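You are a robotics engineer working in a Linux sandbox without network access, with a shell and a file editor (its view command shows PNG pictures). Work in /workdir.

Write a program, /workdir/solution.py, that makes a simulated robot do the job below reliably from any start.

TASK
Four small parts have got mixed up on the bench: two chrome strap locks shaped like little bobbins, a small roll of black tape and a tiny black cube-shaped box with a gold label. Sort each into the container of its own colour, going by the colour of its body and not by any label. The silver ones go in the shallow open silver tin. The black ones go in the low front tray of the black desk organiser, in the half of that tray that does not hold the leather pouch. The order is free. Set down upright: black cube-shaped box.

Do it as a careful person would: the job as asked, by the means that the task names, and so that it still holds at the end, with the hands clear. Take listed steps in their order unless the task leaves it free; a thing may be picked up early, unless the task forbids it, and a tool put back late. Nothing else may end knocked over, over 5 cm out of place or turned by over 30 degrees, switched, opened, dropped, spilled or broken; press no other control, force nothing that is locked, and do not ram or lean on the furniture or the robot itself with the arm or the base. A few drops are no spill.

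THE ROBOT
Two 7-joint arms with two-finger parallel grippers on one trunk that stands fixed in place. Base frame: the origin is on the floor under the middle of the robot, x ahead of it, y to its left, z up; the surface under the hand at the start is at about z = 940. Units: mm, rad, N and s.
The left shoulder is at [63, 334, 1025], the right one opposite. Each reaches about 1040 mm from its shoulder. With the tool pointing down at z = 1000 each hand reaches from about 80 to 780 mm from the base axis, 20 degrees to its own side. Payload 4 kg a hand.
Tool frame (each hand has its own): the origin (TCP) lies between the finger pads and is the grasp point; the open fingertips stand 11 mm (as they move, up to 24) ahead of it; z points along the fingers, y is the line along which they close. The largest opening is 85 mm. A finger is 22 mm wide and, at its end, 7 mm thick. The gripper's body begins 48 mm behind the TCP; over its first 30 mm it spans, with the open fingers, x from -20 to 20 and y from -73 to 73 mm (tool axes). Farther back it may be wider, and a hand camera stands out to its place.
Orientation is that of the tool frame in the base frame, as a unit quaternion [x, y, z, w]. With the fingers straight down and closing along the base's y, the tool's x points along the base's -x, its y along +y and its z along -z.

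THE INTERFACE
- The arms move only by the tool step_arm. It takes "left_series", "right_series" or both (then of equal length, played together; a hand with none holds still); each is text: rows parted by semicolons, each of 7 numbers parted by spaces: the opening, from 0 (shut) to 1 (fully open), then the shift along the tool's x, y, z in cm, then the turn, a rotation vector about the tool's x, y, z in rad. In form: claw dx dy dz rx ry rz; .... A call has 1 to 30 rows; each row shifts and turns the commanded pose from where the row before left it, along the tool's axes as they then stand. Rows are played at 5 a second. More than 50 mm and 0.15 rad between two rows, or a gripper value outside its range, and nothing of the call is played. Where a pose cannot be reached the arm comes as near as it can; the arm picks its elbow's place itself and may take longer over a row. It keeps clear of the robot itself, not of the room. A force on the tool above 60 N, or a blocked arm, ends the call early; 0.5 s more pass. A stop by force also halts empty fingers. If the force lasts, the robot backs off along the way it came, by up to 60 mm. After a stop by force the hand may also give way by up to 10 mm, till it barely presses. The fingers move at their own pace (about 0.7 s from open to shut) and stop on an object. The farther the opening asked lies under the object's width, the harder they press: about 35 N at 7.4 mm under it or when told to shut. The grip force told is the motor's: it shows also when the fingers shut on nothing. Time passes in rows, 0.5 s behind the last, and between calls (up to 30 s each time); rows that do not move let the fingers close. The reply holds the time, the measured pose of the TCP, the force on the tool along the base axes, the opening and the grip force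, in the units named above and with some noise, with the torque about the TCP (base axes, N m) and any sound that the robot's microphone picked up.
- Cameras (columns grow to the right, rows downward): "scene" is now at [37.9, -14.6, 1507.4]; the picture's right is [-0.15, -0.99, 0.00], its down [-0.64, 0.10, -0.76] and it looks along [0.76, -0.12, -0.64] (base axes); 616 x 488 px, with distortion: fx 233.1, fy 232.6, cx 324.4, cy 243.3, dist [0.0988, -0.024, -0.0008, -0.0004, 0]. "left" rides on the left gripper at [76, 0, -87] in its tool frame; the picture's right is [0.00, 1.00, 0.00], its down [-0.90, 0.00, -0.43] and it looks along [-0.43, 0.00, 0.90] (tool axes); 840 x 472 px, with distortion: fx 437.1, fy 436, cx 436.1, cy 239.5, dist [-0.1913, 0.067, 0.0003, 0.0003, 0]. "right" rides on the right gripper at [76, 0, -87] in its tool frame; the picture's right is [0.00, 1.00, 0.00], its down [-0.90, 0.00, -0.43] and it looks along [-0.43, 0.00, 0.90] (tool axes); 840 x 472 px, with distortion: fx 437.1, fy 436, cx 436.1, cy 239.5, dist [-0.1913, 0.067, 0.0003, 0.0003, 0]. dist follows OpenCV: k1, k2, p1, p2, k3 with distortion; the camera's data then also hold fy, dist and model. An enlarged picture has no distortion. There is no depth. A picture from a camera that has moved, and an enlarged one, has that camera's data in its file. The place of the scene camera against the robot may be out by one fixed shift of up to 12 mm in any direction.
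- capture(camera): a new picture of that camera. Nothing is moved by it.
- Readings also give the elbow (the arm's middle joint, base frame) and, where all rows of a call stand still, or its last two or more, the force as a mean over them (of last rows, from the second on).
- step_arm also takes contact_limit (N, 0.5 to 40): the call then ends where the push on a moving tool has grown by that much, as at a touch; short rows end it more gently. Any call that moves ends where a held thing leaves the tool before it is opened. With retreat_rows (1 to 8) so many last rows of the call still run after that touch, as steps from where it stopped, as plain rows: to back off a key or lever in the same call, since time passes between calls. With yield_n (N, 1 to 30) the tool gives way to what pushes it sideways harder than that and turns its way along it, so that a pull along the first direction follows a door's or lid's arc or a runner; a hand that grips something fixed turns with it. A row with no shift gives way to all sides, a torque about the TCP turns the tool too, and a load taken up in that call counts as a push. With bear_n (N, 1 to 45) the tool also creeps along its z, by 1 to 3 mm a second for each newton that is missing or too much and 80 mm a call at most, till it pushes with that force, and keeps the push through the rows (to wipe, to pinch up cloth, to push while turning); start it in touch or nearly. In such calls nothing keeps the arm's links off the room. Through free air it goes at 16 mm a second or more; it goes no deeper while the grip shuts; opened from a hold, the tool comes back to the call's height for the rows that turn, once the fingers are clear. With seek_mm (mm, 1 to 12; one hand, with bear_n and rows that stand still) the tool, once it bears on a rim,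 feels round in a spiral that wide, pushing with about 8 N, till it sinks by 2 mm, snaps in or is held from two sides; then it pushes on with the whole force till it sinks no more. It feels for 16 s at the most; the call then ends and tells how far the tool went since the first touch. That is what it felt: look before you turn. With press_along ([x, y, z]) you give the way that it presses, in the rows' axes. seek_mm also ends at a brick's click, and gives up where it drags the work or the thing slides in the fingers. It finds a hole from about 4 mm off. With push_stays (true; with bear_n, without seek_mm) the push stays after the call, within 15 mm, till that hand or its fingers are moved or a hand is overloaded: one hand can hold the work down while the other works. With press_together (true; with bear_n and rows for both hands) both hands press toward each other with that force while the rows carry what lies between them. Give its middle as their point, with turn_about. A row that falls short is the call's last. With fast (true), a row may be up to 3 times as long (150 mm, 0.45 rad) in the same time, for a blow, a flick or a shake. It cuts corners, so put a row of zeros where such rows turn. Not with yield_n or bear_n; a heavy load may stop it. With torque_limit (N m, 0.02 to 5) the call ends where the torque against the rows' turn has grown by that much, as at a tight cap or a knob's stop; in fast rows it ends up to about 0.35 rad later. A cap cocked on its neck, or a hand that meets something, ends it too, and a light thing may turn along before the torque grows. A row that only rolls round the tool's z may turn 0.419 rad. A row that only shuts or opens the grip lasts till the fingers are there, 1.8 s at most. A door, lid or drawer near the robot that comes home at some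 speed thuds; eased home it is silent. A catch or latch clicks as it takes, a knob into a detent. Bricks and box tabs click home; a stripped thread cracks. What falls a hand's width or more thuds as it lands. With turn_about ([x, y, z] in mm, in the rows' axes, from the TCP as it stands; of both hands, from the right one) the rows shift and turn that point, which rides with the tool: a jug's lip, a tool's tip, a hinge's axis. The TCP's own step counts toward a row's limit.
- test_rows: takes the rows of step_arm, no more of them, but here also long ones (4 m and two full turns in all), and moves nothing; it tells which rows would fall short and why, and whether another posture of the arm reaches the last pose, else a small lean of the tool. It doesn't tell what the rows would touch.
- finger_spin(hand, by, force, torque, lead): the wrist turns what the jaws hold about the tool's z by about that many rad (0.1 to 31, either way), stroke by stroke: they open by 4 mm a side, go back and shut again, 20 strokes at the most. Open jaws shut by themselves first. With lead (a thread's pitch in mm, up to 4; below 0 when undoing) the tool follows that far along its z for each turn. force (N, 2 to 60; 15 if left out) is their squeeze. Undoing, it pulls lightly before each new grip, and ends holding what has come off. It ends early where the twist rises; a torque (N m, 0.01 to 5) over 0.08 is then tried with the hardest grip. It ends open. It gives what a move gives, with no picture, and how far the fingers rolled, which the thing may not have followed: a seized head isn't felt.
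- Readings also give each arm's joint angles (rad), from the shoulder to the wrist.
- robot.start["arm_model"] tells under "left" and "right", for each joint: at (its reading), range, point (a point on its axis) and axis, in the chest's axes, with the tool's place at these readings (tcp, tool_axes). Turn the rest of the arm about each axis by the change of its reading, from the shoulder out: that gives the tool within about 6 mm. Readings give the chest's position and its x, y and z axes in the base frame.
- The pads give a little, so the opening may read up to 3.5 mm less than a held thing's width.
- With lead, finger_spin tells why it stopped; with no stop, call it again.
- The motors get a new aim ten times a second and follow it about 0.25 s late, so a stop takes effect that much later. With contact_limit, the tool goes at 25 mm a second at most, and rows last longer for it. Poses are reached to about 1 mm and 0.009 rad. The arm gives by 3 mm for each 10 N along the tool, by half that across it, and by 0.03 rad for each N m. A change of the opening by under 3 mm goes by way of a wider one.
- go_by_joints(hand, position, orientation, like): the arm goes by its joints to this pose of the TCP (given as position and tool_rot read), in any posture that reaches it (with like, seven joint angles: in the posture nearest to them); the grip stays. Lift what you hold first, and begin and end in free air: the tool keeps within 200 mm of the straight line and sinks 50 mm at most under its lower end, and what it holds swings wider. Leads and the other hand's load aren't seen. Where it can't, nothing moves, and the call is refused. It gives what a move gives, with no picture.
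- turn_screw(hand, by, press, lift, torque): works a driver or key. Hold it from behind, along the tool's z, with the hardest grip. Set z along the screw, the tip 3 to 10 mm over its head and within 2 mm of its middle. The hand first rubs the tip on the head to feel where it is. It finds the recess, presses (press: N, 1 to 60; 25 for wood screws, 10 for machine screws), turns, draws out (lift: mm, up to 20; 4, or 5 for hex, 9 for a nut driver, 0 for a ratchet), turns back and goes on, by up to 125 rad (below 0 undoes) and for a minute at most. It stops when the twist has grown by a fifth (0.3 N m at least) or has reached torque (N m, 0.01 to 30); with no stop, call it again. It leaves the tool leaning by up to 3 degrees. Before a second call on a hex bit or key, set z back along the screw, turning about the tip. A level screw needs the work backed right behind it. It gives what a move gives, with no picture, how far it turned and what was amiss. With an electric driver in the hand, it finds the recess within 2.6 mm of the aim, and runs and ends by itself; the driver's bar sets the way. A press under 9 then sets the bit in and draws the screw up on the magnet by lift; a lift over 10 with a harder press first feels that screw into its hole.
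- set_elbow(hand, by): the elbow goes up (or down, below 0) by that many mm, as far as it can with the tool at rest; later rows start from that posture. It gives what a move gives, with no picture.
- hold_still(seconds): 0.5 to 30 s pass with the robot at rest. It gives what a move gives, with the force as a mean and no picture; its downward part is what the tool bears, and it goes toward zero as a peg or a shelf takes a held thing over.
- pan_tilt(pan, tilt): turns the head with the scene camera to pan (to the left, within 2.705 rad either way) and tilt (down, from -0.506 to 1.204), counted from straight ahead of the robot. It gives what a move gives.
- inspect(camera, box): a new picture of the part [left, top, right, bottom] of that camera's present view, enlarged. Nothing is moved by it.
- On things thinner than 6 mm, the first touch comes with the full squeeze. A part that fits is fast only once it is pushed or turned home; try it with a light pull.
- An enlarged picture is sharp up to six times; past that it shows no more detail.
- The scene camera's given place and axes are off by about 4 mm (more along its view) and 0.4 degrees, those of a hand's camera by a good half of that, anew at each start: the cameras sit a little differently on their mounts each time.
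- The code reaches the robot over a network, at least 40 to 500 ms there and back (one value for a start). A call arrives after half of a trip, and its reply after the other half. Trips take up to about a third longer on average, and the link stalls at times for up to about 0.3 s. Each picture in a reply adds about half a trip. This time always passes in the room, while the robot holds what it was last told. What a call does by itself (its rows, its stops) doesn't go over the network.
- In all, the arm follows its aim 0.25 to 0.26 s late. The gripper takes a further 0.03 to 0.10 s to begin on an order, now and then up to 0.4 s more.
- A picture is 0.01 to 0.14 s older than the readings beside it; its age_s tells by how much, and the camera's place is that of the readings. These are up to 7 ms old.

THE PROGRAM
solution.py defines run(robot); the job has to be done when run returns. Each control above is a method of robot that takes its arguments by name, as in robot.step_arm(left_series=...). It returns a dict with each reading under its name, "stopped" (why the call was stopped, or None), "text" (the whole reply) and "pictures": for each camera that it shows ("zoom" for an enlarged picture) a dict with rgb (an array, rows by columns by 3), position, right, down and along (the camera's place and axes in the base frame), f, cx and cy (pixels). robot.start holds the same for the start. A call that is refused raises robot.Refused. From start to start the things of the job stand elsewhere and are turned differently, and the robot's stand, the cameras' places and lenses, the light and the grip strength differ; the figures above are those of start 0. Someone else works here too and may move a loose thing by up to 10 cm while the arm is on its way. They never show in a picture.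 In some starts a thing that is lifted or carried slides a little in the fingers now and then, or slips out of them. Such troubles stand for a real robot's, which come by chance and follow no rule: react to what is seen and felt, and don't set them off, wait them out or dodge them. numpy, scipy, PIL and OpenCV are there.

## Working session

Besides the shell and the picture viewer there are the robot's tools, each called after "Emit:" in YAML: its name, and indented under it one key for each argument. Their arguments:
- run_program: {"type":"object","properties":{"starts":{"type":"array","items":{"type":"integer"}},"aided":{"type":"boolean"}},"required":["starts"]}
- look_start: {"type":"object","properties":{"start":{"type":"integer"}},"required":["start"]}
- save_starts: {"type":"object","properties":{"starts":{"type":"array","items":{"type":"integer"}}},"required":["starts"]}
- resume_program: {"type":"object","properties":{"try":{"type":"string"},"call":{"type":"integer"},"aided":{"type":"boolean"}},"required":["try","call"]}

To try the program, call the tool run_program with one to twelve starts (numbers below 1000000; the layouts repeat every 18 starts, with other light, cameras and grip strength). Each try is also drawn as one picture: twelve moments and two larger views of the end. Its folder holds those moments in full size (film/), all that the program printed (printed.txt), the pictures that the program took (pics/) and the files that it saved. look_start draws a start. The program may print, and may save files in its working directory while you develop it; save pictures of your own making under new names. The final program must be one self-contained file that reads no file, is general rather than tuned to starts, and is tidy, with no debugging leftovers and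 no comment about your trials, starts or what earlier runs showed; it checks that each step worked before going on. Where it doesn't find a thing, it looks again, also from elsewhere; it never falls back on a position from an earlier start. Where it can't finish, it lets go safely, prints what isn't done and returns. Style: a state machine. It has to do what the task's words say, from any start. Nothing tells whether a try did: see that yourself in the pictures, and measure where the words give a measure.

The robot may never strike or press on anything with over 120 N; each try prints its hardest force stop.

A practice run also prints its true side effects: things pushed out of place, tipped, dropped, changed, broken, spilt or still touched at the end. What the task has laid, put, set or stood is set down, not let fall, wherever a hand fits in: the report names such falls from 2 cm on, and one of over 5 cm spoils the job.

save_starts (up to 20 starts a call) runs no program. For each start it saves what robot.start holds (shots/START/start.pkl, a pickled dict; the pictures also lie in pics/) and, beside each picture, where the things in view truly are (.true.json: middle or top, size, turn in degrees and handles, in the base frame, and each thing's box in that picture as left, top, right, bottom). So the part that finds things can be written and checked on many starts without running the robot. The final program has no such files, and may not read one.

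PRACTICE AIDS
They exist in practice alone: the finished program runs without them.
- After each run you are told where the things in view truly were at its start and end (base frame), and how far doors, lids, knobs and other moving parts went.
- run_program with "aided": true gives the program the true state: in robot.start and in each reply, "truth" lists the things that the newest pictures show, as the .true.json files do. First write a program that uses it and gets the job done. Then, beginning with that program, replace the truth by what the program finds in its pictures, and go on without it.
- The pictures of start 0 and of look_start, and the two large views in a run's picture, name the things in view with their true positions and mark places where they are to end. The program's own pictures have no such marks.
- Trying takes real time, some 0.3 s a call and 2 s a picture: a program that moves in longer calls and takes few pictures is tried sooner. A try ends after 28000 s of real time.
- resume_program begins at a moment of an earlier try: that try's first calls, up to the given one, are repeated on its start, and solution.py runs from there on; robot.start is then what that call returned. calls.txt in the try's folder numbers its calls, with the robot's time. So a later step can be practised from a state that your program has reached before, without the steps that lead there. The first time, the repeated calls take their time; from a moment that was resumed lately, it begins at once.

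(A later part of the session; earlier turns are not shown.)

```bash
cd /workdir; cat src/a_head.py src/b_see.py
```

```text
"""Sort the strap locks into the tin, and the tape and the box into the organiser's front tray.

Things are found by fitting their outlines to the hand cameras' pictures. A state machine
(class Job) takes one part at a time through approach, grasp, carry, set down and verify.
Lengths are in mm and angles in rad, in the robot's base frame.
"""
from collections import namedtuple
from enum import Enum, auto
from functools import partial
from itertools import islice, product

import cv2
import numpy as np
from scipy.spatial.transform import Rotation

BENCH = 940.0
UP = np.array([0.0, 0.0, 1.0])
rad = np.radians


# ---------------------------------------------------------------- geometry

def wrap(angle, period=2 * np.pi):
    return (angle + period / 2) % period - period / 2


def ramp(value, zero, one):
    """0 at `zero`, 1 at `one`, linear in between."""
    return np.clip((value - zero) / (one - zero), 0, 1)


def apart(a, b):
    """Distance between two points as seen from above."""
    return float(np.hypot(a[0] - b[0], a[1] - b[1]))


def turned(yaw):
    c, s = np.cos(yaw), np.sin(yaw)
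    return np.array([[c, -s, 0], [s, c, 0], [0, 0, 1]])


def block(xs, ys, zs):
    """All points with these coordinates."""
    return np.stack(np.meshgrid(xs, ys, zs, indexing='ij'), -1).reshape(-1, 3).astype(float)


def grid(half, step):
    """A level square of offsets round the origin."""
    line = np.arange(-half, half + step / 2, step)
    return block(line, line, [0])


def rings(radius, *heights):
    angles = np.arange(24) * np.pi / 12
    return np.vstack([np.c_[radius * np.cos(angles), radius * np.sin(angles), np.full(24, z)]
                      for z in heights])


def spaced(corners, count):
    """Evenly spaced points along a closed polygon."""
    corners = np.vstack([corners, corners[:1]])
    run = np.r_[0, np.cumsum(np.linalg.norm(np.diff(corners, axis=0), axis=1))]
    stops = np.arange(count) * run[-1] / count
    return np.column_stack([np.interp(stops, run, column) for column in corners.T])


def oblong(half_x, half_y, radius, height, count):
    """A level loop in the form of a rectangle with round corners."""
    corner = rings(radius, height)
    return spaced(corner + np.sign(corner.round(6)) * [half_x - radius, half_y - radius, 0], count)


def toppled(pieces, angle):
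    """A model after falling over toward its x axis."""
    middle = UP * np.vstack(pieces)[:, 2].max() / 2
    pieces = [Rotation.from_rotvec([0, angle, 0]).apply(piece - middle) for piece in pieces]
    return [piece - UP * np.vstack(pieces)[:, 2].min() for piece in pieces]


def tip_ahead(opening):
    """How far the fingertips stand ahead of the TCP; the fingers swing on parallel links."""
    return np.sqrt(57.15 ** 2 - (opening / 2 - 5.4) ** 2) - 32.4


class Pose(namedtuple('Pose', 'at yaw lean')):
    """A hand pose with the fingers closing along a level line.

    With yaw and lean 0 they point down and close along y; lean swings them toward the yaw.
    """

    @property
    def axes(self):
        c, s = np.cos(self.lean), np.sin(self.lean)
        return turned(self.yaw) @ np.array([[-c, 0, s], [0, 1, 0], [-s, 0, -c]])

    def moved(self, shift):
        return self._replace(at=self.at + shift)

    def raised(self, distance):
        return self.moved(UP * distance)

    def backed(self, distance):
        return self.moved(-self.axes[:, 2] * distance)


def through(poses, step):
    """The way from the first pose through the others, in small steps."""
    path = []
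    for start, end in zip(poses, poses[1:]):
        count = np.ceil(max(1, np.linalg.norm(end.at - start.at) / step,
                            np.hypot(end.yaw - start.yaw, end.lean - start.lean) / 0.13))
        path += [Pose(*(a + (b - a) * k for a, b in zip(start, end))) for k in np.arange(1, count + 1) / count]
    return path


def pose_at(x, y, z, yaw_degrees, lean_degrees):
    return Pose(np.array([x, y, z], float), rad(yaw_degrees), rad(lean_degrees))


# ---------------------------------------------------------------- seeing

class View:
    """A hand camera's picture, freed of distortion, and the layers that the scores read.

    clear:  1 where the picture shows the room, 0 outside it and on the hand or its load
    tone:   log brightness, 0 on the bare bench
    warmth: log of red over blue, 0 on the bare bench
    tint:   strength of any colour
    busy:   strength of fine detail
    """

    def __init__(self, picture, hand, opening, loaded):
        axes = np.array([picture['right'], picture['down'], picture['along']], float)
        self.eye, self.along, self.f = np.array(picture['position'], float), axes[2], picture['f']
        lens = np.array([[self.f, 0, picture['cx']], [0, picture['fy'], picture['cy']], [0, 0, 1]])
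        rgb = np.asarray(picture['rgb'], np.float32)
        height, width = rgb.shape[:2]
        wider = lens + [[0, 0, width // 10], [0, 0, height // 10], [0, 0, 0]]
        maps = cv2.initUndistortRectifyMap(lens, np.array(picture['dist'], float), None, wider,
                                           (width + width // 5, height + height // 5), cv2.CV_32FC1)
        self.matrix = wider @ np.c_[axes, -axes @ self.eye]
        self.clear = cv2.remap(np.ones((height, width), np.float32), *maps, cv2.INTER_NEAREST)
        self._hide_hand(hand, opening, loaded)

        rgb = self._blur(cv2.remap(rgb, *maps, cv2.INTER_LINEAR, borderMode=cv2.BORDER_REPLICATE), 0.8)
        logs = np.log(rgb / self._bench_colour(rgb) + 0.04).astype(np.float32)
        self.tone = logs.mean(2)
        self.warmth = logs[..., 0] - logs[..., 2]
        self.tint = np.ptp(self._blur(logs, 1.5), axis=2)
        self.busy = self._blur(abs(self.tone - self._blur(self.tone, 2)), 1.2)
        self._edges = {}

    @staticmethod
    def _blur(layer, sigma):
        return cv2.GaussianBlur(layer, (0, 0), sigma)

    def _hide_hand(self, hand, opening, loaded):
        gap = opening / 2
        pad = block((-12, 12), (gap - 1, gap + 13), (-14, tip_ahead(opening) + 1))
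        links = np.vstack([block((-12, 12), (gap, gap + 20), [-2]),
                           block((-17, 17), (gap - 1, gap + 35), [-22]),
                           block((-20, 20), (gap / 2, 64), [-48])])
        solids = [solid * [1, side, 1] for solid in (pad, links) for side in (1, -1)]
        if loaded:
            solids.append(block((-gap - 4, gap + 4), (-gap - 4, gap + 4), (0, 52)))
        for solid in solids:
            hull = cv2.convexHull(self.project(hand.at + solid @ hand.axes.T))
            cv2.fillConvexPoly(self.clear, hull.astype(np.int32), 0)

    def _bench_colour(self, rgb):
        """The bench is the light, colourless part of the picture."""
        pixels = rgb[self.clear > 0][::17]
        colour = np.ptp(pixels, axis=1) / (pixels.mean(1) + 1)
        grey = pixels[colour <= max(0.27, np.percentile(colour, 20))]
        return np.median(grey[grey.mean(1) >= 0.55 * np.percentile(grey.mean(1), 95)], axis=0) + 1

    def project(self, points):
        seen = points @ self.matrix[:, :3].T + self.matrix[:, 3]
        return (seen[..., :2] / np.maximum(seen[..., 2:], 1)).astype(np.float32)

    @staticmethod
    def read(layer, pixels):
        """A layer's values at a table of pixel places."""
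        return cv2.remap(layer, pixels.astype(np.float32), None, cv2.INTER_LINEAR)

    def slant(self, points):
        """Tangent of the angle between the line of sight and the vertical."""
        offset = points - self.eye
        return np.hypot(offset[..., 0], offset[..., 1]) / -offset[..., 2]

    def loop(self, points):
        """Pixel places and outward normals of a level loop."""
        return self._with_normals(self.project(points), (1, -1))

    def outline(self, points, count):
        """Pixel places and outward normals along the silhouette of a convex solid."""
        return self._with_normals(spaced(cv2.convexHull(self.project(points))[:, 0], count), (-1, 1))

    @staticmethod
    def _with_normals(pixels, handed):
        normals = (np.roll(pixels, 1, 0) - np.roll(pixels, -1, 0))[:, ::-1] * handed
        return pixels, normals / (np.hypot(*normals.T)[:, None] + 1e-6)

    def aligned(self, pixels, normals, blur, faint):
        """1 where a clear edge has these normals, 0 where there is none, -1 where one crosses."""
        blur = max(round(blur), 0.7)
        if blur not in self._edges:
            gx, gy = (cv2.Sobel(self.tone, -1, *order, scale=1 / 8) for order in ((1, 0), (0, 1)))
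            self._edges[blur] = self._blur(np.dstack([gx * gx - gy * gy, 2 * gx * gy, gx * gx + gy * gy]), blur)
        straight, diagonal, strength = np.moveaxis(self.read(self._edges[blur], pixels), -1, 0)
        x, y = normals.T
        return (straight * (x * x - y * y) + diagonal * 2 * x * y) / (strength + faint ** 2)

    def bare(self, pixels):
        """1 where the picture shows bare bench."""
        return (ramp(self.read(self.tone, pixels), -1.1, -0.7) * ramp(self.read(self.tint, pixels), 0.3, 0.15)
                * ramp(self.read(self.busy, pixels), 0.05, 0.02))


# A score tells, from 0 to 1, how well a model fits a view. It takes the model's pieces in the
# base frame, and tries them at many shifts (in pixels) at once. `px` is the size of a
# millimetre in pixels; `slack` is how many millimetres an edge may be off.

def saturate(value, half):
    value = np.maximum(value, 0)
    return value / (value + half)


def mean_seen(values, seen, least):
    """Mean over the points in view; it falls off when less than the share `least` is in view."""
    return (values * seen).sum(1) / np.maximum(seen.sum(1), least * seen.shape[1])


def all_round(values, seen, least, sectors=8):
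    """Like mean_seen, but low unless all stretches of the outline agree."""
    values, seen = (a.reshape(len(a), sectors, -1).mean(2) for a in (values * seen, seen))
    missing = np.sqrt(mean_seen((1 - values / (seen + 1e-3)) ** 2, seen, 0.01))
    return np.maximum(1 - missing, 0) * ramp(seen.mean(1), least - 0.25, least)


def surroundings(view, pieces, shifts, px):
    """The share of bare bench just outside a model's silhouette."""
    pixels, normals = view.outline(np.vstack(pieces), 24)
    near, far = (pixels + normals * (gap * px + 3) + shifts for gap in (2, 6))
    even = ramp(abs(view.read(view.tone, near) - view.read(view.tone, far)), 0.45, 0.2)
    grey = ramp(view.read(view.tint, near), 0.3, 0.15)
    return mean_seen(view.bare(far) * even * grey, view.read(view.clear, near) * view.read(view.clear, far), 0.4)


def edge_score(view, pieces, shifts, px, slack):
    """Edges along level loops, whatever lies behind them."""
    pixels, normals = map(np.vstack, zip(*map(view.loop, pieces)))
    pixels = pixels + shifts
    return all_round(view.aligned(pixels, normals, slack * px / 3, 0.02), view.read(view.clear, pixels), 0.8)


def dark_score(view, pieces, shifts, px, slack, count=48):
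    """A black silhouette before something lighter."""
    pixels, normals = view.outline(pieces[0], count)
    inner, outer = (pixels + normals * gap * px + shifts for gap in (-slack, slack))
    tone = view.read(view.tone, inner)
    black = ramp(tone, -0.45, -0.95) * ramp(view.read(view.tint, inner), 0.6, 0.35)
    contrast = saturate(view.read(view.tone, outer) - tone, 0.3)
    return mean_seen(black * contrast, view.read(view.clear, inner) * view.read(view.clear, outer), 0.75)


def box_score(view, pieces, shifts, px, slack):
    """A black box that shows gold where the lid faces the camera, and none on its base."""
    _, lid, base = pieces
    axis, sight = lid.mean(0) - base.mean(0), view.eye - lid.mean(0)
    facing = axis @ sight / np.linalg.norm(axis) / np.linalg.norm(sight)
    pixels = view.project(lid if facing > 0 else base) + shifts
    gold = ramp(view.read(view.warmth, pixels), 0.08, 0.16) * ramp(view.read(view.tone, pixels), -1.5, -1.1)
    wrong = mean_seen(abs(gold - (facing > 0)), view.read(view.clear, pixels), 0.5)
    return dark_score(view, pieces, shifts, px, slack) * (1 - 0.5 * wrong * ramp(abs(facing), 0.1, 0.3))


def label_score(view, pieces, shifts, px, slack):
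    """The gold label on the box's black lid."""
    pixels, normals = view.loop(pieces[0])
    inner, outer = (pixels + normals * gap * px + shifts for gap in (-slack, slack))
    contrast = saturate(view.read(view.tone, inner) - view.read(view.tone, outer), 0.3)
    return all_round(contrast * ramp(view.read(view.warmth, inner), 0, 0.12), view.read(view.clear, inner), 0.9)


def chrome_score(view, pieces, shifts, px, slack):
    """Glinting edges all round each piece."""
    score = 1
    for piece in pieces:
        pixels, normals = view.outline(piece, 16)
        pixels = pixels + shifts
        edges = view.aligned(pixels, normals, slack * px / 3, 0.02)
        glints = saturate(view.read(view.busy, pixels - normals * px) - 0.008, 0.015)
        score = score * all_round(0.7 * edges + 0.3 * glints, view.read(view.clear, pixels), 0.9, 4)
    return score ** (1 / len(pieces))


def lock_score(view, pieces, shifts, px, slack):
    """A chrome thing that is neither black nor coloured, alone on the bench."""
    inner = np.vstack([p - n * px for p, n in (view.outline(piece, 16) for piece in pieces)]) + shifts
    tone, tint = np.sort(view.read(view.tone, inner)), np.sort(view.read(view.tint, inner))
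    darkest, middle = tone[:, 3], tone[:, 16]
    silver = ramp(middle - darkest, 1.1, 0.7) * ramp(middle, -1.2, -0.8) * ramp(tint[:, -5], 0.7, 0.45)
    alone = ramp(surroundings(view, pieces, shifts, px), 0.2, 0.8)
    return chrome_score(view, pieces, shifts, px, slack) * silver * alone


def tin_score(view, pieces, shifts, px, slack):
    """A sharp grey rim round a smooth floor; the far wall is darker than the bench behind it."""
    pixels, normals = view.loop(pieces[0])
    far_side = ((pixels - view.project(pieces[1])) * normals).sum(1) > 0
    floor = (pixels + pixels.mean(0)) / 2 + shifts
    inner, outer = (pixels + normals * gap * px + shifts for gap in (-slack, slack))
    tone = view.read(view.tone, inner)
    step = view.read(view.tone, outer) - tone
    rim = (np.maximum(view.aligned(pixels + shifts, normals, slack * px / 3, 0.04), 0)
           * np.where(far_side, 0.6 + 0.4 * step / (abs(step) + 0.1), 0.8)
           * ramp(tone, -2.1, -1.7) * ramp(view.read(view.tint, inner), 0.6, 0.4))
    rim = all_round(rim, view.read(view.clear, inner) * view.read(view.clear, outer), 0.55)
    tone = view.read(view.tone, floor)
    smooth = mean_seen(ramp(abs(tone - np.roll(tone, 1, 1)), 0.2, 0.08), view.read(view.clear, floor), 0.1)
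    return rim * ramp(smooth, 0.3, 0.7) * (0.7 + 0.3 * surroundings(view, pieces, shifts, px))


class Grip(namedtuple('Grip', 'widths opening tip ahead leans every')):
    """How a part is taken: the range of widths it may read, the opening before the grasp, the
    fingertips' height above its foot and their place ahead of its middle, the leans that suit
    it (degrees), and the angle between two yaws at which the fingers fit it."""


class Shape(namedtuple('Shape', 'kind pieces score least step span turns grip lying', defaults=(None, False))):
    """A thing in one stance: its model, the score and the least of it that counts, the search
    step, and the span of yaws that is tried in so many turns."""

    @property
    def height(self):
        return max(piece[:, 2].max() for piece in self.pieces)

    @property
    def radius(self):
        return max(np.hypot(*piece.T[:2]).max() for piece in self.pieces)


LOCKS, TAPE, BOX, TIN, TRAY = 'strap lock', 'roll of tape', 'box', 'tin', 'organiser'

LOCK_GRIP = Grip((9, 26), 40, 9, 0, (0, 8, 16, 24, 32, 40), rad(15))
TAPE_GRIP = Grip((45, 53), 76, 4, 3, (14, 17, 20), rad(15))
BOX_GRIP = Grip((28, 36), 58, 7, 3, (14, 18, 22, 26, 30), rad(90))

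BOX_MODEL = [block((-15.6, 15.6), (-15.6, 15.6), (0, 43.5))] + [
    block((-6, 0, 6), (-6, 0, 6), [z]) for z in (43.5, 0)]

STANDING_LOCK = Shape(LOCKS, [rings(9, 0.5, 5.5), rings(5.4, 22.5, 23.3)], lock_score, 0.41, 2, 0, 1, LOCK_GRIP)
LYING_LOCK = Shape(LOCKS, toppled([rings(9, 0, 5.5), rings(6, 5.5, 23.5)], rad(99)), lock_score, 0.4, 2,
                   2 * np.pi, 8, LOCK_GRIP._replace(tip=2, opening=44, every=np.pi), True)
FLAT_TAPE = Shape(TAPE, [rings(25, 0, 18)], dark_score, 0.6, 4, 0, 1, TAPE_GRIP)
TAPE_FACE = Shape(TAPE, [rings(25, 18), rings(11, 18)], edge_score, 0.52, 3, 0, 1, TAPE_GRIP)
STANDING_BOX = Shape(BOX, BOX_MODEL, box_score, 0.55, 4, np.pi / 2, 4, BOX_GRIP)
BOX_LABEL = Shape(BOX, [oblong(13, 9, 1, 44, 24)], label_score, 0.58, 3, np.pi, 8, BOX_GRIP)
LYING_BOX = Shape(BOX, toppled(BOX_MODEL, rad(90)), box_score, 0.55, 4, 2 * np.pi, 16,
                  BOX_GRIP._replace(ahead=0, leans=(0, 10, 20), every=np.pi), True)
OPEN_TIN = Shape(TIN, [oblong(41.5, 29, 10, z, 48) for z in (19, 0)], tin_score, 0.5, 4, np.pi, 14)
FRONT_TRAY = Shape(TRAY, [block((0, 64), (-156, 156), (0, 49))], partial(dark_score, count=120), 0.41, 4,
                   rad(24), 6)

ON_BENCH = {LOCKS: [STANDING_LOCK, LYING_LOCK], TAPE: [FLAT_TAPE, TAPE_FACE],
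            BOX: [STANDING_BOX, BOX_LABEL, LYING_BOX]}
IN_CONTAINER = {LOCKS: [STANDING_LOCK._replace(score=chrome_score, least=0.46),
                        LYING_LOCK._replace(score=chrome_score, least=0.56)],
                TAPE: [TAPE_FACE], BOX: [BOX_LABEL]}


class Find(namedtuple('Find', 'score shape at yaw')):
    """A shape at a place; `at` is its foot."""

    def place(self, local):
        return self.at + np.asarray(local, float) @ turned(self.yaw).T

    def local(self, point):
        return (point - self.at) @ turned(self.yaw)

    @property
    def good(self):
        return self.score >= self.shape.least

    @property
    def merit(self):
        """From one side a lying thing can look like a standing one, which is the likelier."""
        return self.score - 0.08 * self.shape.lying


def best_fit(view, shape, at, yaws, offsets, slack):
    middle = at + UP * np.vstack(shape.pieces)[:, 2].mean()
    shifts = (view.project(middle + offsets) - view.project(middle))[:, None]
    px = view.f / max((middle - view.eye) @ view.along, 50)
    scores = np.array([shape.score(view, [at + piece @ turned(yaw).T for piece in shape.pieces], shifts, px, slack)
                       for yaw in yaws])
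    turn, offset = np.unravel_index(scores.argmax(), scores.shape)
    return Find(float(scores[turn, offset]), shape, at + offsets[offset], yaws[turn])


def refine(view, find):
    """The best fit within a few millimetres and degrees of an earlier find."""
    shape = find.shape
    fan = np.linspace(-0.65, 0.65, 5) * shape.span / shape.turns if shape.span else np.zeros(1)
    for scale, slack in ((1, 2.5), (0.5, 1.8), (0.2, 1.6)):
        step = shape.step * scale / 2
        find = best_fit(view, shape, find.at, find.yaw + fan * scale, grid(3 * step, step), slack)
    return find


def distinct(finds, gap=18):
    """The finds, best first, without those that repeat a better one."""
    kept = []
    for find in sorted(finds, key=lambda find: -find.merit):
        if all(apart(find.at, other.at) > gap for other in kept):
            kept.append(find)
    return kept


def rough_fit(view, shape, at, half):
    yaws = (np.arange(shape.turns) - shape.turns // 2) * shape.span / shape.turns
    return best_fit(view, shape, at, yaws, grid(half, shape.step), 3)


def fit_near(view, shape, at, half=16):
    """The best fit of a shape, in any yaw, close to a given place."""
    return refine(view, rough_fit(view, shape, at, half))


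def search(view, shape, centre, half):
    """The best fits of a shape in a wide square round `centre`."""
    cells = centre + grid(half - 20, 40)
    detail = cv2.dilate(view.busy * view.clear, np.ones((31, 31), np.uint8))
    detail = view.read(detail, view.project(cells[:, None] + grid(14, 14) + UP * 15)).max(1)
    rough = [rough_fit(view, shape, cell, 20) for cell in cells[(detail > 0.025) & (view.slant(cells) < 1.9)]]
    return distinct(refine(view, find) for find in sorted(rough, key=lambda find: -find.score)[:6])


def confirmed(views, find):
    """A find scored by its two best views, so that a likeness from one side does not count."""
    body = find.place(np.vstack(find.shape.pieces))
    fits = [refine(view, find) for view in views
            if view.read(view.clear, view.project(body)[None]).mean() > 0.9 and view.slant(find.at) < 1.5]
    fits = sorted(fits, key=lambda fit: -fit.score)[:2]
    if not fits:
        return find._replace(score=0.8 * find.score)
    return fits[0]._replace(score=(fits[0].score + max(fits[-1].score, 0.6 * fits[0].score)) / 2)


class BenchMap:
    """Where the bench has been seen bare, in square cells."""

    CELL = 4
    XS, YS = np.arange(100, 960, CELL), np.arange(-640, 340, CELL)

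    def __init__(self):
        self.points = block(self.XS, self.YS, [BENCH]).reshape(len(self.XS), len(self.YS), 3)
        self.bare = np.zeros(self.points.shape[:2], bool)

    def add(self, view):
        pixels = view.project(self.points)
        self.bare |= (view.bare(pixels) * view.read(view.clear, pixels) > 0.6) & (view.slant(self.points) < 1.3)

    @property
    def front(self):
        """The x of the bench's front edge."""
        return np.percentile(self.XS[self.bare.argmax(0)[self.bare.any(0)]], 25)

    def room(self, things, taken):
        """A function that tells how far points are from the nearest obstacle, once `taken` is gone."""
        gone = np.linalg.norm(self.points[..., :2] - taken.at[:2], axis=2) < taken.shape.radius + 12
        bare = (self.bare | gone | (self.points[..., 0] < self.front + 10)).astype(np.uint8)
        for thing in things:
            outline = self._cells(thing.place(np.vstack(thing.shape.pieces)))
            cv2.fillConvexPoly(bare, cv2.convexHull(outline[:, ::-1].copy()), 0)
        distances = cv2.distanceTransform(bare, cv2.DIST_L2, 5) * self.CELL
        return lambda points: distances[tuple(self._cells(points).T)]

    def _cells(self, points):
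        cells = ((points[..., :2] - self.points[0, 0, :2]) / self.CELL).round()
        return np.clip(cells, 0, np.array(self.bare.shape) - 1).astype(np.int32)
```

```bash
cd /workdir; cat src/c_arm.py src/d_plan.py
```

```text
# ---------------------------------------------------------------- moving

class Setback(Exception):
    """A step did not go as planned."""


class Arm:
    """One arm, moved through lists of poses."""

    FULL_OPENING = 85.0
    TRAVEL_HEIGHT = BENCH + 185

    def __init__(self, robot, side, ready, parked):
        self.robot, self.side, self.ready, self.parked = robot, side, ready, parked
        self.sign = 1 if side == 'left' else -1
        model = robot.start['arm_model'][side]
        shoulder, elbow, wrist = np.array(model['point'])[[1, 3, 5]]
        self.shoulder = shoulder + robot.start['chest position']
        self.upper, self.fore, self.hand = np.linalg.norm(
            [elbow - shoulder, wrist - elbow, model['tcp'] - wrist], axis=1)
        self.opening = self.FULL_OPENING
        self.trail = []
        self._read(robot.start, 0.0)
        self._aim_here()

    def _read(self, reply, yaw_near):
        self.axes = Rotation.from_quat(reply[f'{self.side}_tool_rot']).as_matrix()
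        yaw = yaw_near + wrap(np.arctan2(-self.axes[0, 1], self.axes[1, 1]) - yaw_near)
        lean = np.arctan2(-self.axes[2, 0], -self.axes[2, 2])
        self.pose = Pose(np.array(reply[f'{self.side}_position'], float), yaw, lean)
        self.width = reply[f'{self.side}_gripper_width']
        self.holds = self.width > 5 and reply[f'{self.side}_gripper_force'] > 5

    def _aim_here(self):
        """Rows count from the commanded pose, which is kept here as a place and axes."""
        self.aim = self.pose.at, self.axes

    def _joints(self, pose):
        """The joint angles that reach a pose with the elbow up, and the wrist's place from the shoulder."""
        _, closing, fingers = pose.axes.T
        wrist = pose.at - self.hand * fingers - self.shoulder
        span, azimuth = np.linalg.norm(wrist), np.arctan2(wrist[1], wrist[0])
        rise = np.arccos(np.clip((self.upper ** 2 + span ** 2 - self.fore ** 2) / (2 * self.upper * span), -1, 1))
        pitch = np.arccos(wrist[2] / span) - rise
        upper = turned(azimuth) @ [np.sin(pitch), 0, np.cos(pitch)]
        fore = wrist - self.upper * upper
        fore /= np.linalg.norm(fore)
        hinge = np.cross(fore, fingers)
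        twist = np.arctan2(np.cross(closing, hinge) @ fingers, closing @ hinge)
        twist = self.sign * (pose.yaw - azimuth + wrap(twist - pose.yaw + azimuth))
        elbow, bend = np.arccos(np.clip([upper @ fore, fore @ fingers], -1, 1))
        return np.array([-self.sign * azimuth, pitch, 0, elbow, 0, bend, np.pi - twist]), wrist

    def reaches(self, *poses, swivel=False):
        """Whether the poses are within easy reach; with `swivel` the elbow may help the wrist to roll."""
        for pose in poses:
            joints, wrist = self._joints(pose)
            if not (275 < np.linalg.norm(wrist) < 727 and np.hypot(*wrist[:2]) > 110 and joints[5] < 2
                    and rad(-150) < joints[6] < rad(188 if swivel else 170)):
                return False
        return True

    def drawn_back(self, pose, height=TRAVEL_HEIGHT):
        """The pose drawn back along the fingers toward a height, as far as the arm reaches."""
        while pose.at[2] < height and self.reaches(pose.backed(10), swivel=True):
            pose = pose.backed(10)
        return pose

    def vantages(self, point):
        """Poses from which the camera sees a point of the bench, each from another side."""
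        azimuth = np.arctan2(*(point - self.shoulder)[1::-1])
        fans = [[Pose(point, azimuth + self.sign * rad(turn), rad(lean)).backed(170 / np.cos(rad(lean)))
                 for lean in (0, 10, 20, 30)] for turn in (15, 55, 95)]
        return [reached[0] for fan in fans for reached in [list(filter(self.reaches, fan))] if reached]

    def move(self, *poses, step=45, touch=None):
        """Go through the poses. With `touch` (N), stop at a touch and tell whether there was one."""
        path = through([self.pose._replace(at=self.aim[0]), *poses], step)
        limit = {'contact_limit': touch} if touch else {}
        for first in range(0, len(path), 30):
            part = path[first:first + 30]
            reply = self.robot.step_arm(**self._series(part), **limit)
            here = np.array(reply[f'{self.side}_position'])
            misses = np.linalg.norm([pose.at for pose in part] - here, axis=1)
            arrived = not reply['stopped'] and misses[-1] < 10
            last = len(part) - 1 if arrived else misses.argmin()
            self._read(reply, part[last].yaw)
            self.trail += [] if touch else part[:last + 1]
            if not arrived or abs(self.pose.yaw - part[-1].yaw) > 0.1:
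                self._aim_here()
                if touch and 'as was asked' in (reply['stopped'] or ''):
                    return True
                raise Setback(reply['stopped'] or f'the {self.side} arm fell short')
            self._aim_between(part[-1])
        return False

    def _aim_between(self, goal):
        """Trust the commanded pose more than the noisy reading, without drifting off it."""
        error = Rotation.from_matrix(goal.axes.T @ self.axes).as_rotvec()
        self.aim = goal.at + 0.2 * (self.pose.at - goal.at), goal.axes @ Rotation.from_rotvec(0.2 * error).as_matrix()

    def _series(self, poses):
        (at, axes), rows = self.aim, []
        for pose in poses:
            turn = Rotation.from_matrix(axes.T @ pose.axes).as_rotvec()
            rows.append([self.opening / self.FULL_OPENING, *(axes.T @ (pose.at - at) / 10), *turn])
            at, axes = pose.at, pose.axes
        return {f'{self.side}_series': '; '.join(' '.join(f'{value:.5f}' for value in row) for row in rows)}

    def travel(self, pose, opening=FULL_OPENING):
        """Take the empty hand up, over and down to a pose."""
        if self.is_parked and self.parked is not self.ready:
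            self.swing(self.ready)
        up, over = self.drawn_back(self.pose), self.drawn_back(pose)
        self.opening = opening
        if self.reaches(*through([up, over], 45), swivel=True):
            self.move(up, over, pose)
        else:
            self.move(up)
            self.swing(over)
            self.move(pose)

    def swing(self, pose):
        """Go to a pose high over the bench by the joints, which also sets the posture right."""
        like = np.clip(self._joints(pose)[0], -3.04, 3.04)
        try:
            reply = self.robot.go_by_joints(hand=self.side, position=pose.at.tolist(), like=like.tolist(),
                                            orientation=Rotation.from_matrix(pose.axes).as_quat().tolist())
        except self.robot.Refused:
            self.move(pose)
            return
        self._read(reply, pose.yaw)
        self._aim_here()
        if reply['stopped']:
            raise Setback(reply['stopped'])

    @property
    def is_parked(self):
        return np.linalg.norm(self.pose.at - self.parked.at) < 20

    def park(self):
        if not self.is_parked:
            self.travel(self.ready)
        if not self.is_parked:
            self.swing(self.parked)

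    def grip(self, opening):
        """Set the fingers, wait for them and read the hand."""
        self.opening = float(np.clip(opening, 0, self.FULL_OPENING))
        row = f'{self.opening / self.FULL_OPENING:.4f} 0 0 0 0 0 0'
        self._read(self.robot.step_arm(**{f'{self.side}_series': row}), self.pose.yaw)

    def look(self):
        picture = self.robot.capture(camera=self.side)['pictures'][self.side]
        return View(picture, self.pose, self.width, self.holds)


# ---------------------------------------------------------------- planning

HOVER, NEAR = 75, 30                        # the hand looks at a part from so far back
CARRY_HEIGHT = 58                           # of a part's foot above the bench
FLOOR = {TIN: 4, TRAY: 8, None: 0}          # of a goal above the bench; None is the bench itself
GATE = {TIN: 25, TRAY: 56, None: 20}        # the last stretch, which goes straight down
TIN_WALLS = np.array([41.5, 29])
TRAY_SPOTS = {TAPE: (35, 47), BOX: (39, 103)}   # behind the tray's front, and from its middle
TRAY_LANE = (-26, -183)                     # where the bare strip along the tray's front begins
QUARTER_TURNS = ((-45, 45), (-55, 35), (45, -45), (35, -55))


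def holding(find, yaw, lean):
    """The pose of a hand that holds a part."""
    grip = find.shape.grip
    tips = find.at + turned(yaw) @ [grip.ahead, 0, grip.tip + 11 * abs(np.sin(lean))]
    return Pose(tips, yaw, lean).backed(tip_ahead(np.mean(grip.widths)))


def fitting_yaws(find):
    every = find.shape.grip.every
    count = rad(300) // every
    return wrap(find.yaw, every) + every * np.arange(-count, count + 1)


def clutter(pose, opening, room):
    """How near the fingers, the hand, the camera and its line of sight come to other things."""
    gap = opening / 2
    points = pose.at + np.vstack([
        block((-11, 11), (-gap - 6, -gap, gap, gap + 6), [tip_ahead(opening)]),
        block([0], (-gap - 30, gap + 30), [-22]),
        block((-20, 20), (-70, 70), [-60]),
        block([85], (-45, 0, 45), [-75]),
        [[15, 0, -5], [28, 0, -25]]]) @ pose.axes.T
    return (ramp(points[:, 2], BENCH + 110, BENCH + 30) ** 3 * ramp(room(points), 10, 0)).sum()


class Part:
    """One of the things to sort, and where it was last seen."""

    def __init__(self, kind, goal):
        self.kind, self.goal = kind, goal
        self.find = None
        self.done = False
        self.tries = 0


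class Transfer(namedtuple('Transfer', 'arm goal source grasp target release')):
    """An arm takes a part from `source` to `target`, which is in the goal or on the bench."""

    def aimed_at(self, find):
        turn = wrap(find.yaw - self.source.yaw, find.shape.grip.every)
        return self._replace(source=find, grasp=holding(find, self.grasp.yaw + turn, self.grasp.lean))

    def gripped_at(self, at):
        """The release moves ahead by as much as the hand has stood ahead of its aim at the grasp."""
        ahead = (at - self.grasp.at) @ turned(self.grasp.yaw) * [1, 0, 0]
        return self._replace(release=self.release.moved(turned(self.release.yaw) @ ahead))

    @property
    def lifted(self):
        return self.grasp.backed(CARRY_HEIGHT / np.cos(self.grasp.lean))

    @property
    def gate(self):
        return self.release.raised(GATE[self.goal])


class Scene:
    """What is known of the bench, and the plans that follow from it."""

    def __init__(self, left, right):
        self.arms = {TIN: (right, left), TRAY: (left, right)}
        self.parts = [Part(LOCKS, TIN), Part(LOCKS, TIN), Part(TAPE, TRAY), Part(BOX, TRAY)]
        self.map = BenchMap()
        self.tin = self.tray = self.free_side = None
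        self.failed_grasps = []

    @property
    def complete(self):
        return bool(self.tin) and all(part.find for part in self.parts)

    def others(self, part):
        return [other.find for other in self.parts if other.find and other is not part]

    def room(self, part):
        return self.map.room(self.others(part) + ([self.tin] if self.tin else []), part.find)

    def in_tin(self, point, margin):
        return bool(self.tin) and (abs(self.tin.local(point)[:2]) < TIN_WALLS + margin).all()

    def in_organiser(self, point):
        return bool(self.tray) and (abs(self.tray.local(point)[:2] - [100, 0]) < [100, 160]).all()

    def is_loose(self, find, part):
        """Whether a find is outside the part's container, and is none of the other parts."""
        return (not self.in_organiser(find.at) and not (part.goal == TIN and self.in_tin(find.at, 5))
                and all(apart(find.at, other.at) > other.shape.radius + 6 for other in self.others(part)))

    def take_stock(self, views, centre, half):
        """Find the tin and the parts that have not been seen yet."""
        def candidates(shape):
            finds = distinct(find for view in views for find in search(view, shape, centre, half))
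            return [find for find in distinct(confirmed(views, find) for find in finds[:10]) if find.good]

        self.tin = self.tin or next(iter(candidates(OPEN_TIN)), None)
        missing = [part for part in self.parts if not part.find]
        finds = {kind: candidates(ON_BENCH[kind][0]) for kind in {part.kind for part in missing}}
        for part in reversed(missing):
            part.find = next((find for find in finds[part.kind] if self.is_loose(find, part)), None)

    def likely(self, part, finds):
        """The finds that may be a lost part; it takes more where the bench was never seen bare."""
        room, front = self.room(part), self.map.front
        return distinct(find for find in finds if self.is_loose(find, part)
                        and find.score - 0.1 * (room(find.at) < 8 or find.at[0] < front) >= find.shape.least)

    def move_tin(self, tin):
        """Take the tin, and what lies in it, to be at a new place."""
        tin = tin._replace(yaw=self.tin.yaw + wrap(tin.yaw - self.tin.yaw, np.pi))
        for part in self.parts:
            if part.done and part.goal == TIN:
                part.find = part.find._replace(at=tin.place(self.tin.local(part.find.at)))
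        self.tin = tin

    def container_middle(self, part):
        return self.tin.at if part.goal == TIN else self.tray.place([33, 80 * self.free_side, 0])

    def tick_off(self, part, view):
        """Mark a part as done if a view shows it in its container, beside those that came before."""
        shapes = IN_CONTAINER[part.kind]
        if part.goal == TIN:
            places = self.tin.place(block((-24, -8, 8, 24), (-10, 10), [FLOOR[TIN]]))
            finds = [fit_near(view, shape, place, 8) for shape in shapes for place in places]
            finds = [find for find in finds if self.in_tin(find.at, -7)]
        else:
            places = self.tray.place(block([33], self.free_side * np.array([40, 66, 92, 118]), [FLOOR[TRAY]]))
            finds = [fit_near(view, shape, place) for shape in shapes for place in places]
        finds = distinct([find for find in finds if find.good], 16)
        expected = [other for other in self.parts if other.kind == part.kind and (other.done or other is part)]
        if len(finds) >= len(expected):
            for other, find in zip(expected, finds):
                other.find, other.done = find, True
        return part.done

    def plan(self, part):
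        """The next transfer for a part: into its container, or else to a better place on the bench."""
        room = self.room(part)
        direct = self._onward(part, part.find, room)
        if direct:
            return direct
        find = part.find
        leans = [(lean, lean) for lean in find.shape.grip.leans]
        relays = self._transfers(part, find, None, self._free_spots(find, find.shape, room), leans, room)
        return next((relay for relay in islice(relays, 30) if self._onward(part, relay.target, room)), None)

    def replan(self, part, transfer):
        """A transfer that is under way, with a new release in the tin; the held lock may tilt a little."""
        room, arm = self.room(part), transfer.arm
        options = [(cost + 5 * abs(pose.lean - transfer.grasp.lean) + 0.1 * abs(pose.yaw - arm.pose.yaw), pose, target)
                   for lean in LOCK_GRIP.leans if abs(lean - np.degrees(transfer.grasp.lean)) < 25
                   for cost, pose, target in self._releases(arm, TIN, self._spots(part, transfer.source), lean, room)]
        if not options:
            raise Setback('the tin is out of reach')
        _, release, target = min(options, key=lambda option: option[0])
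        return transfer._replace(release=release, target=target)

    def _onward(self, part, find, room):
        """The best transfer that stands a lying box up, or that takes any other part to its container."""
        if find.shape is LYING_BOX:
            options = self._transfers(part, find, None, self._free_spots(find, STANDING_BOX, room), QUARTER_TURNS, room)
        else:
            leans = [(lean, lean) for lean in find.shape.grip.leans]
            options = self._transfers(part, find, part.goal, self._spots(part, find), leans, room)
        return next(options, None)

    def _spots(self, part, find):
        if part.goal == TIN:
            return [find._replace(at=self.tin.place([x, 0, FLOOR[TIN]])) for x in (-17, 17)]
        x, y = TRAY_SPOTS[part.kind]
        return [find._replace(at=self.tray.place([x, y * self.free_side, FLOOR[TRAY]]))]

    @staticmethod
    def _free_spots(find, shape, room):
        """Roomy places in the middle of the bench, which both arms reach."""
        places = block(np.arange(300, 600, 15), np.arange(-320, -30, 15), [BENCH])
        spots = [Find(min(free, 90) - 0.1 * apart(place, find.at), shape, place, 0.0)
                 for place, free in zip(places, room(places)) if free > 40]
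        return distinct(spots, 70)[:4]

    def _grasps(self, arm, find, lean, room):
        for yaw in fitting_yaws(find):
            pose = holding(find, yaw, rad(lean))
            if arm.reaches(pose, pose.backed(HOVER)):
                failures = sum(other is arm and apart(pose.at, failed.at) < 30 and abs(yaw - failed.yaw) < 0.5
                               for other, failed in self.failed_grasps)
                yield clutter(pose, find.shape.grip.opening, room) + 0.05 * abs(yaw) + failures, pose

    def _releases(self, arm, goal, spots, lean, room):
        yaws = [self.tray.yaw] if goal == TRAY else rad(np.arange(-270, 271, 15))
        for spot, yaw in product(spots, yaws):
            pose = holding(spot, yaw, rad(lean))
            gate = pose.raised(GATE[goal])
            if goal == TRAY and arm.reaches(pose, gate, swivel=True):
                yield 0, pose, spot
            elif arm.reaches(pose, gate, gate.backed(60)):
                pinch = self._pinch(spot, yaw) if goal == TIN else 0
                yield pinch + 0.3 * clutter(pose, spot.shape.grip.widths[1], room), pose, spot

    def _pinch(self, spot, yaw):
        """How tight it gets for the fingers and the lock, between the tin's walls and the other lock."""
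        points = spot._replace(yaw=yaw).place(block((-11, 0, 11), (-19, 0, 19), [0]))
        gaps = [(TIN_WALLS - abs(self.tin.local(points)[:, :2])).min()]
        gaps += [apart(point, part.find.at) - part.find.shape.radius
                 for part in self.parts if part.done and part.goal == TIN for point in points]
        return ramp(min(gaps), 10, -20) * 3

    def _transfers(self, part, find, goal, spots, leans, room):
        """The transfers that are within reach, best first."""
        options = []
        for (arm_rank, arm), (lean, last_lean) in product(enumerate(self.arms[part.goal]), leans):
            if goal == TRAY and arm_rank:
                continue
            releases = list(self._releases(arm, goal, spots, last_lean, room))
            for cost, grasp in self._grasps(arm, find, lean, room) if releases else ():
                if lean != last_lean and grasp.axes[:, 2] @ turned(find.yaw)[:, 0] > 0:
                    continue
                for more, release, spot in releases:
                    turn = release.yaw - grasp.yaw
                    options.append((cost + more + 0.1 * abs(turn) + (last_lean / 40) ** 2 + 2 * arm_rank,
                                    Transfer(arm, goal, find, grasp, spot._replace(yaw=find.yaw + turn), release)))
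        options.sort(key=lambda option: option[0])
        return (transfer for _, transfer in options[:60] if self.route(transfer, transfer.lifted, room))

    def route(self, transfer, start, room):
        """The way of a held part to above its target, as much as may be over bare bench; or None."""
        gate = transfer.gate
        if transfer.goal == TRAY:
            x, first = TRAY_LANE
            ending = [gate.moved(self.tray.place([x, y, FLOOR[TRAY]]) - transfer.target.at)
                      for y in (first, self.tray.local(transfer.target.at)[1])]
        else:
            rise = CARRY_HEIGHT - FLOOR[transfer.goal] - GATE[transfer.goal]
            ending = [gate.backed(rise / np.cos(gate.lean))]
        middle = Pose(*((a + b) / 2 for a, b in zip(start, ending[0])))

        def cost(via):
            legs = (np.linspace(via.at, end.at, 12) for end in (start, ending[0]))
            return sum(apart(leg[0], leg[-1]) * (1 + 2 * ramp(room(leg), 35, 0).mean()) for leg in legs)

        for via in sorted((middle.moved(offset) for offset in grid(120, 40)), key=cost)[:12]:
            if transfer.arm.reaches(*through([start, via, *ending], 60), swivel=True):
                return [via, *ending]
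        return None
```

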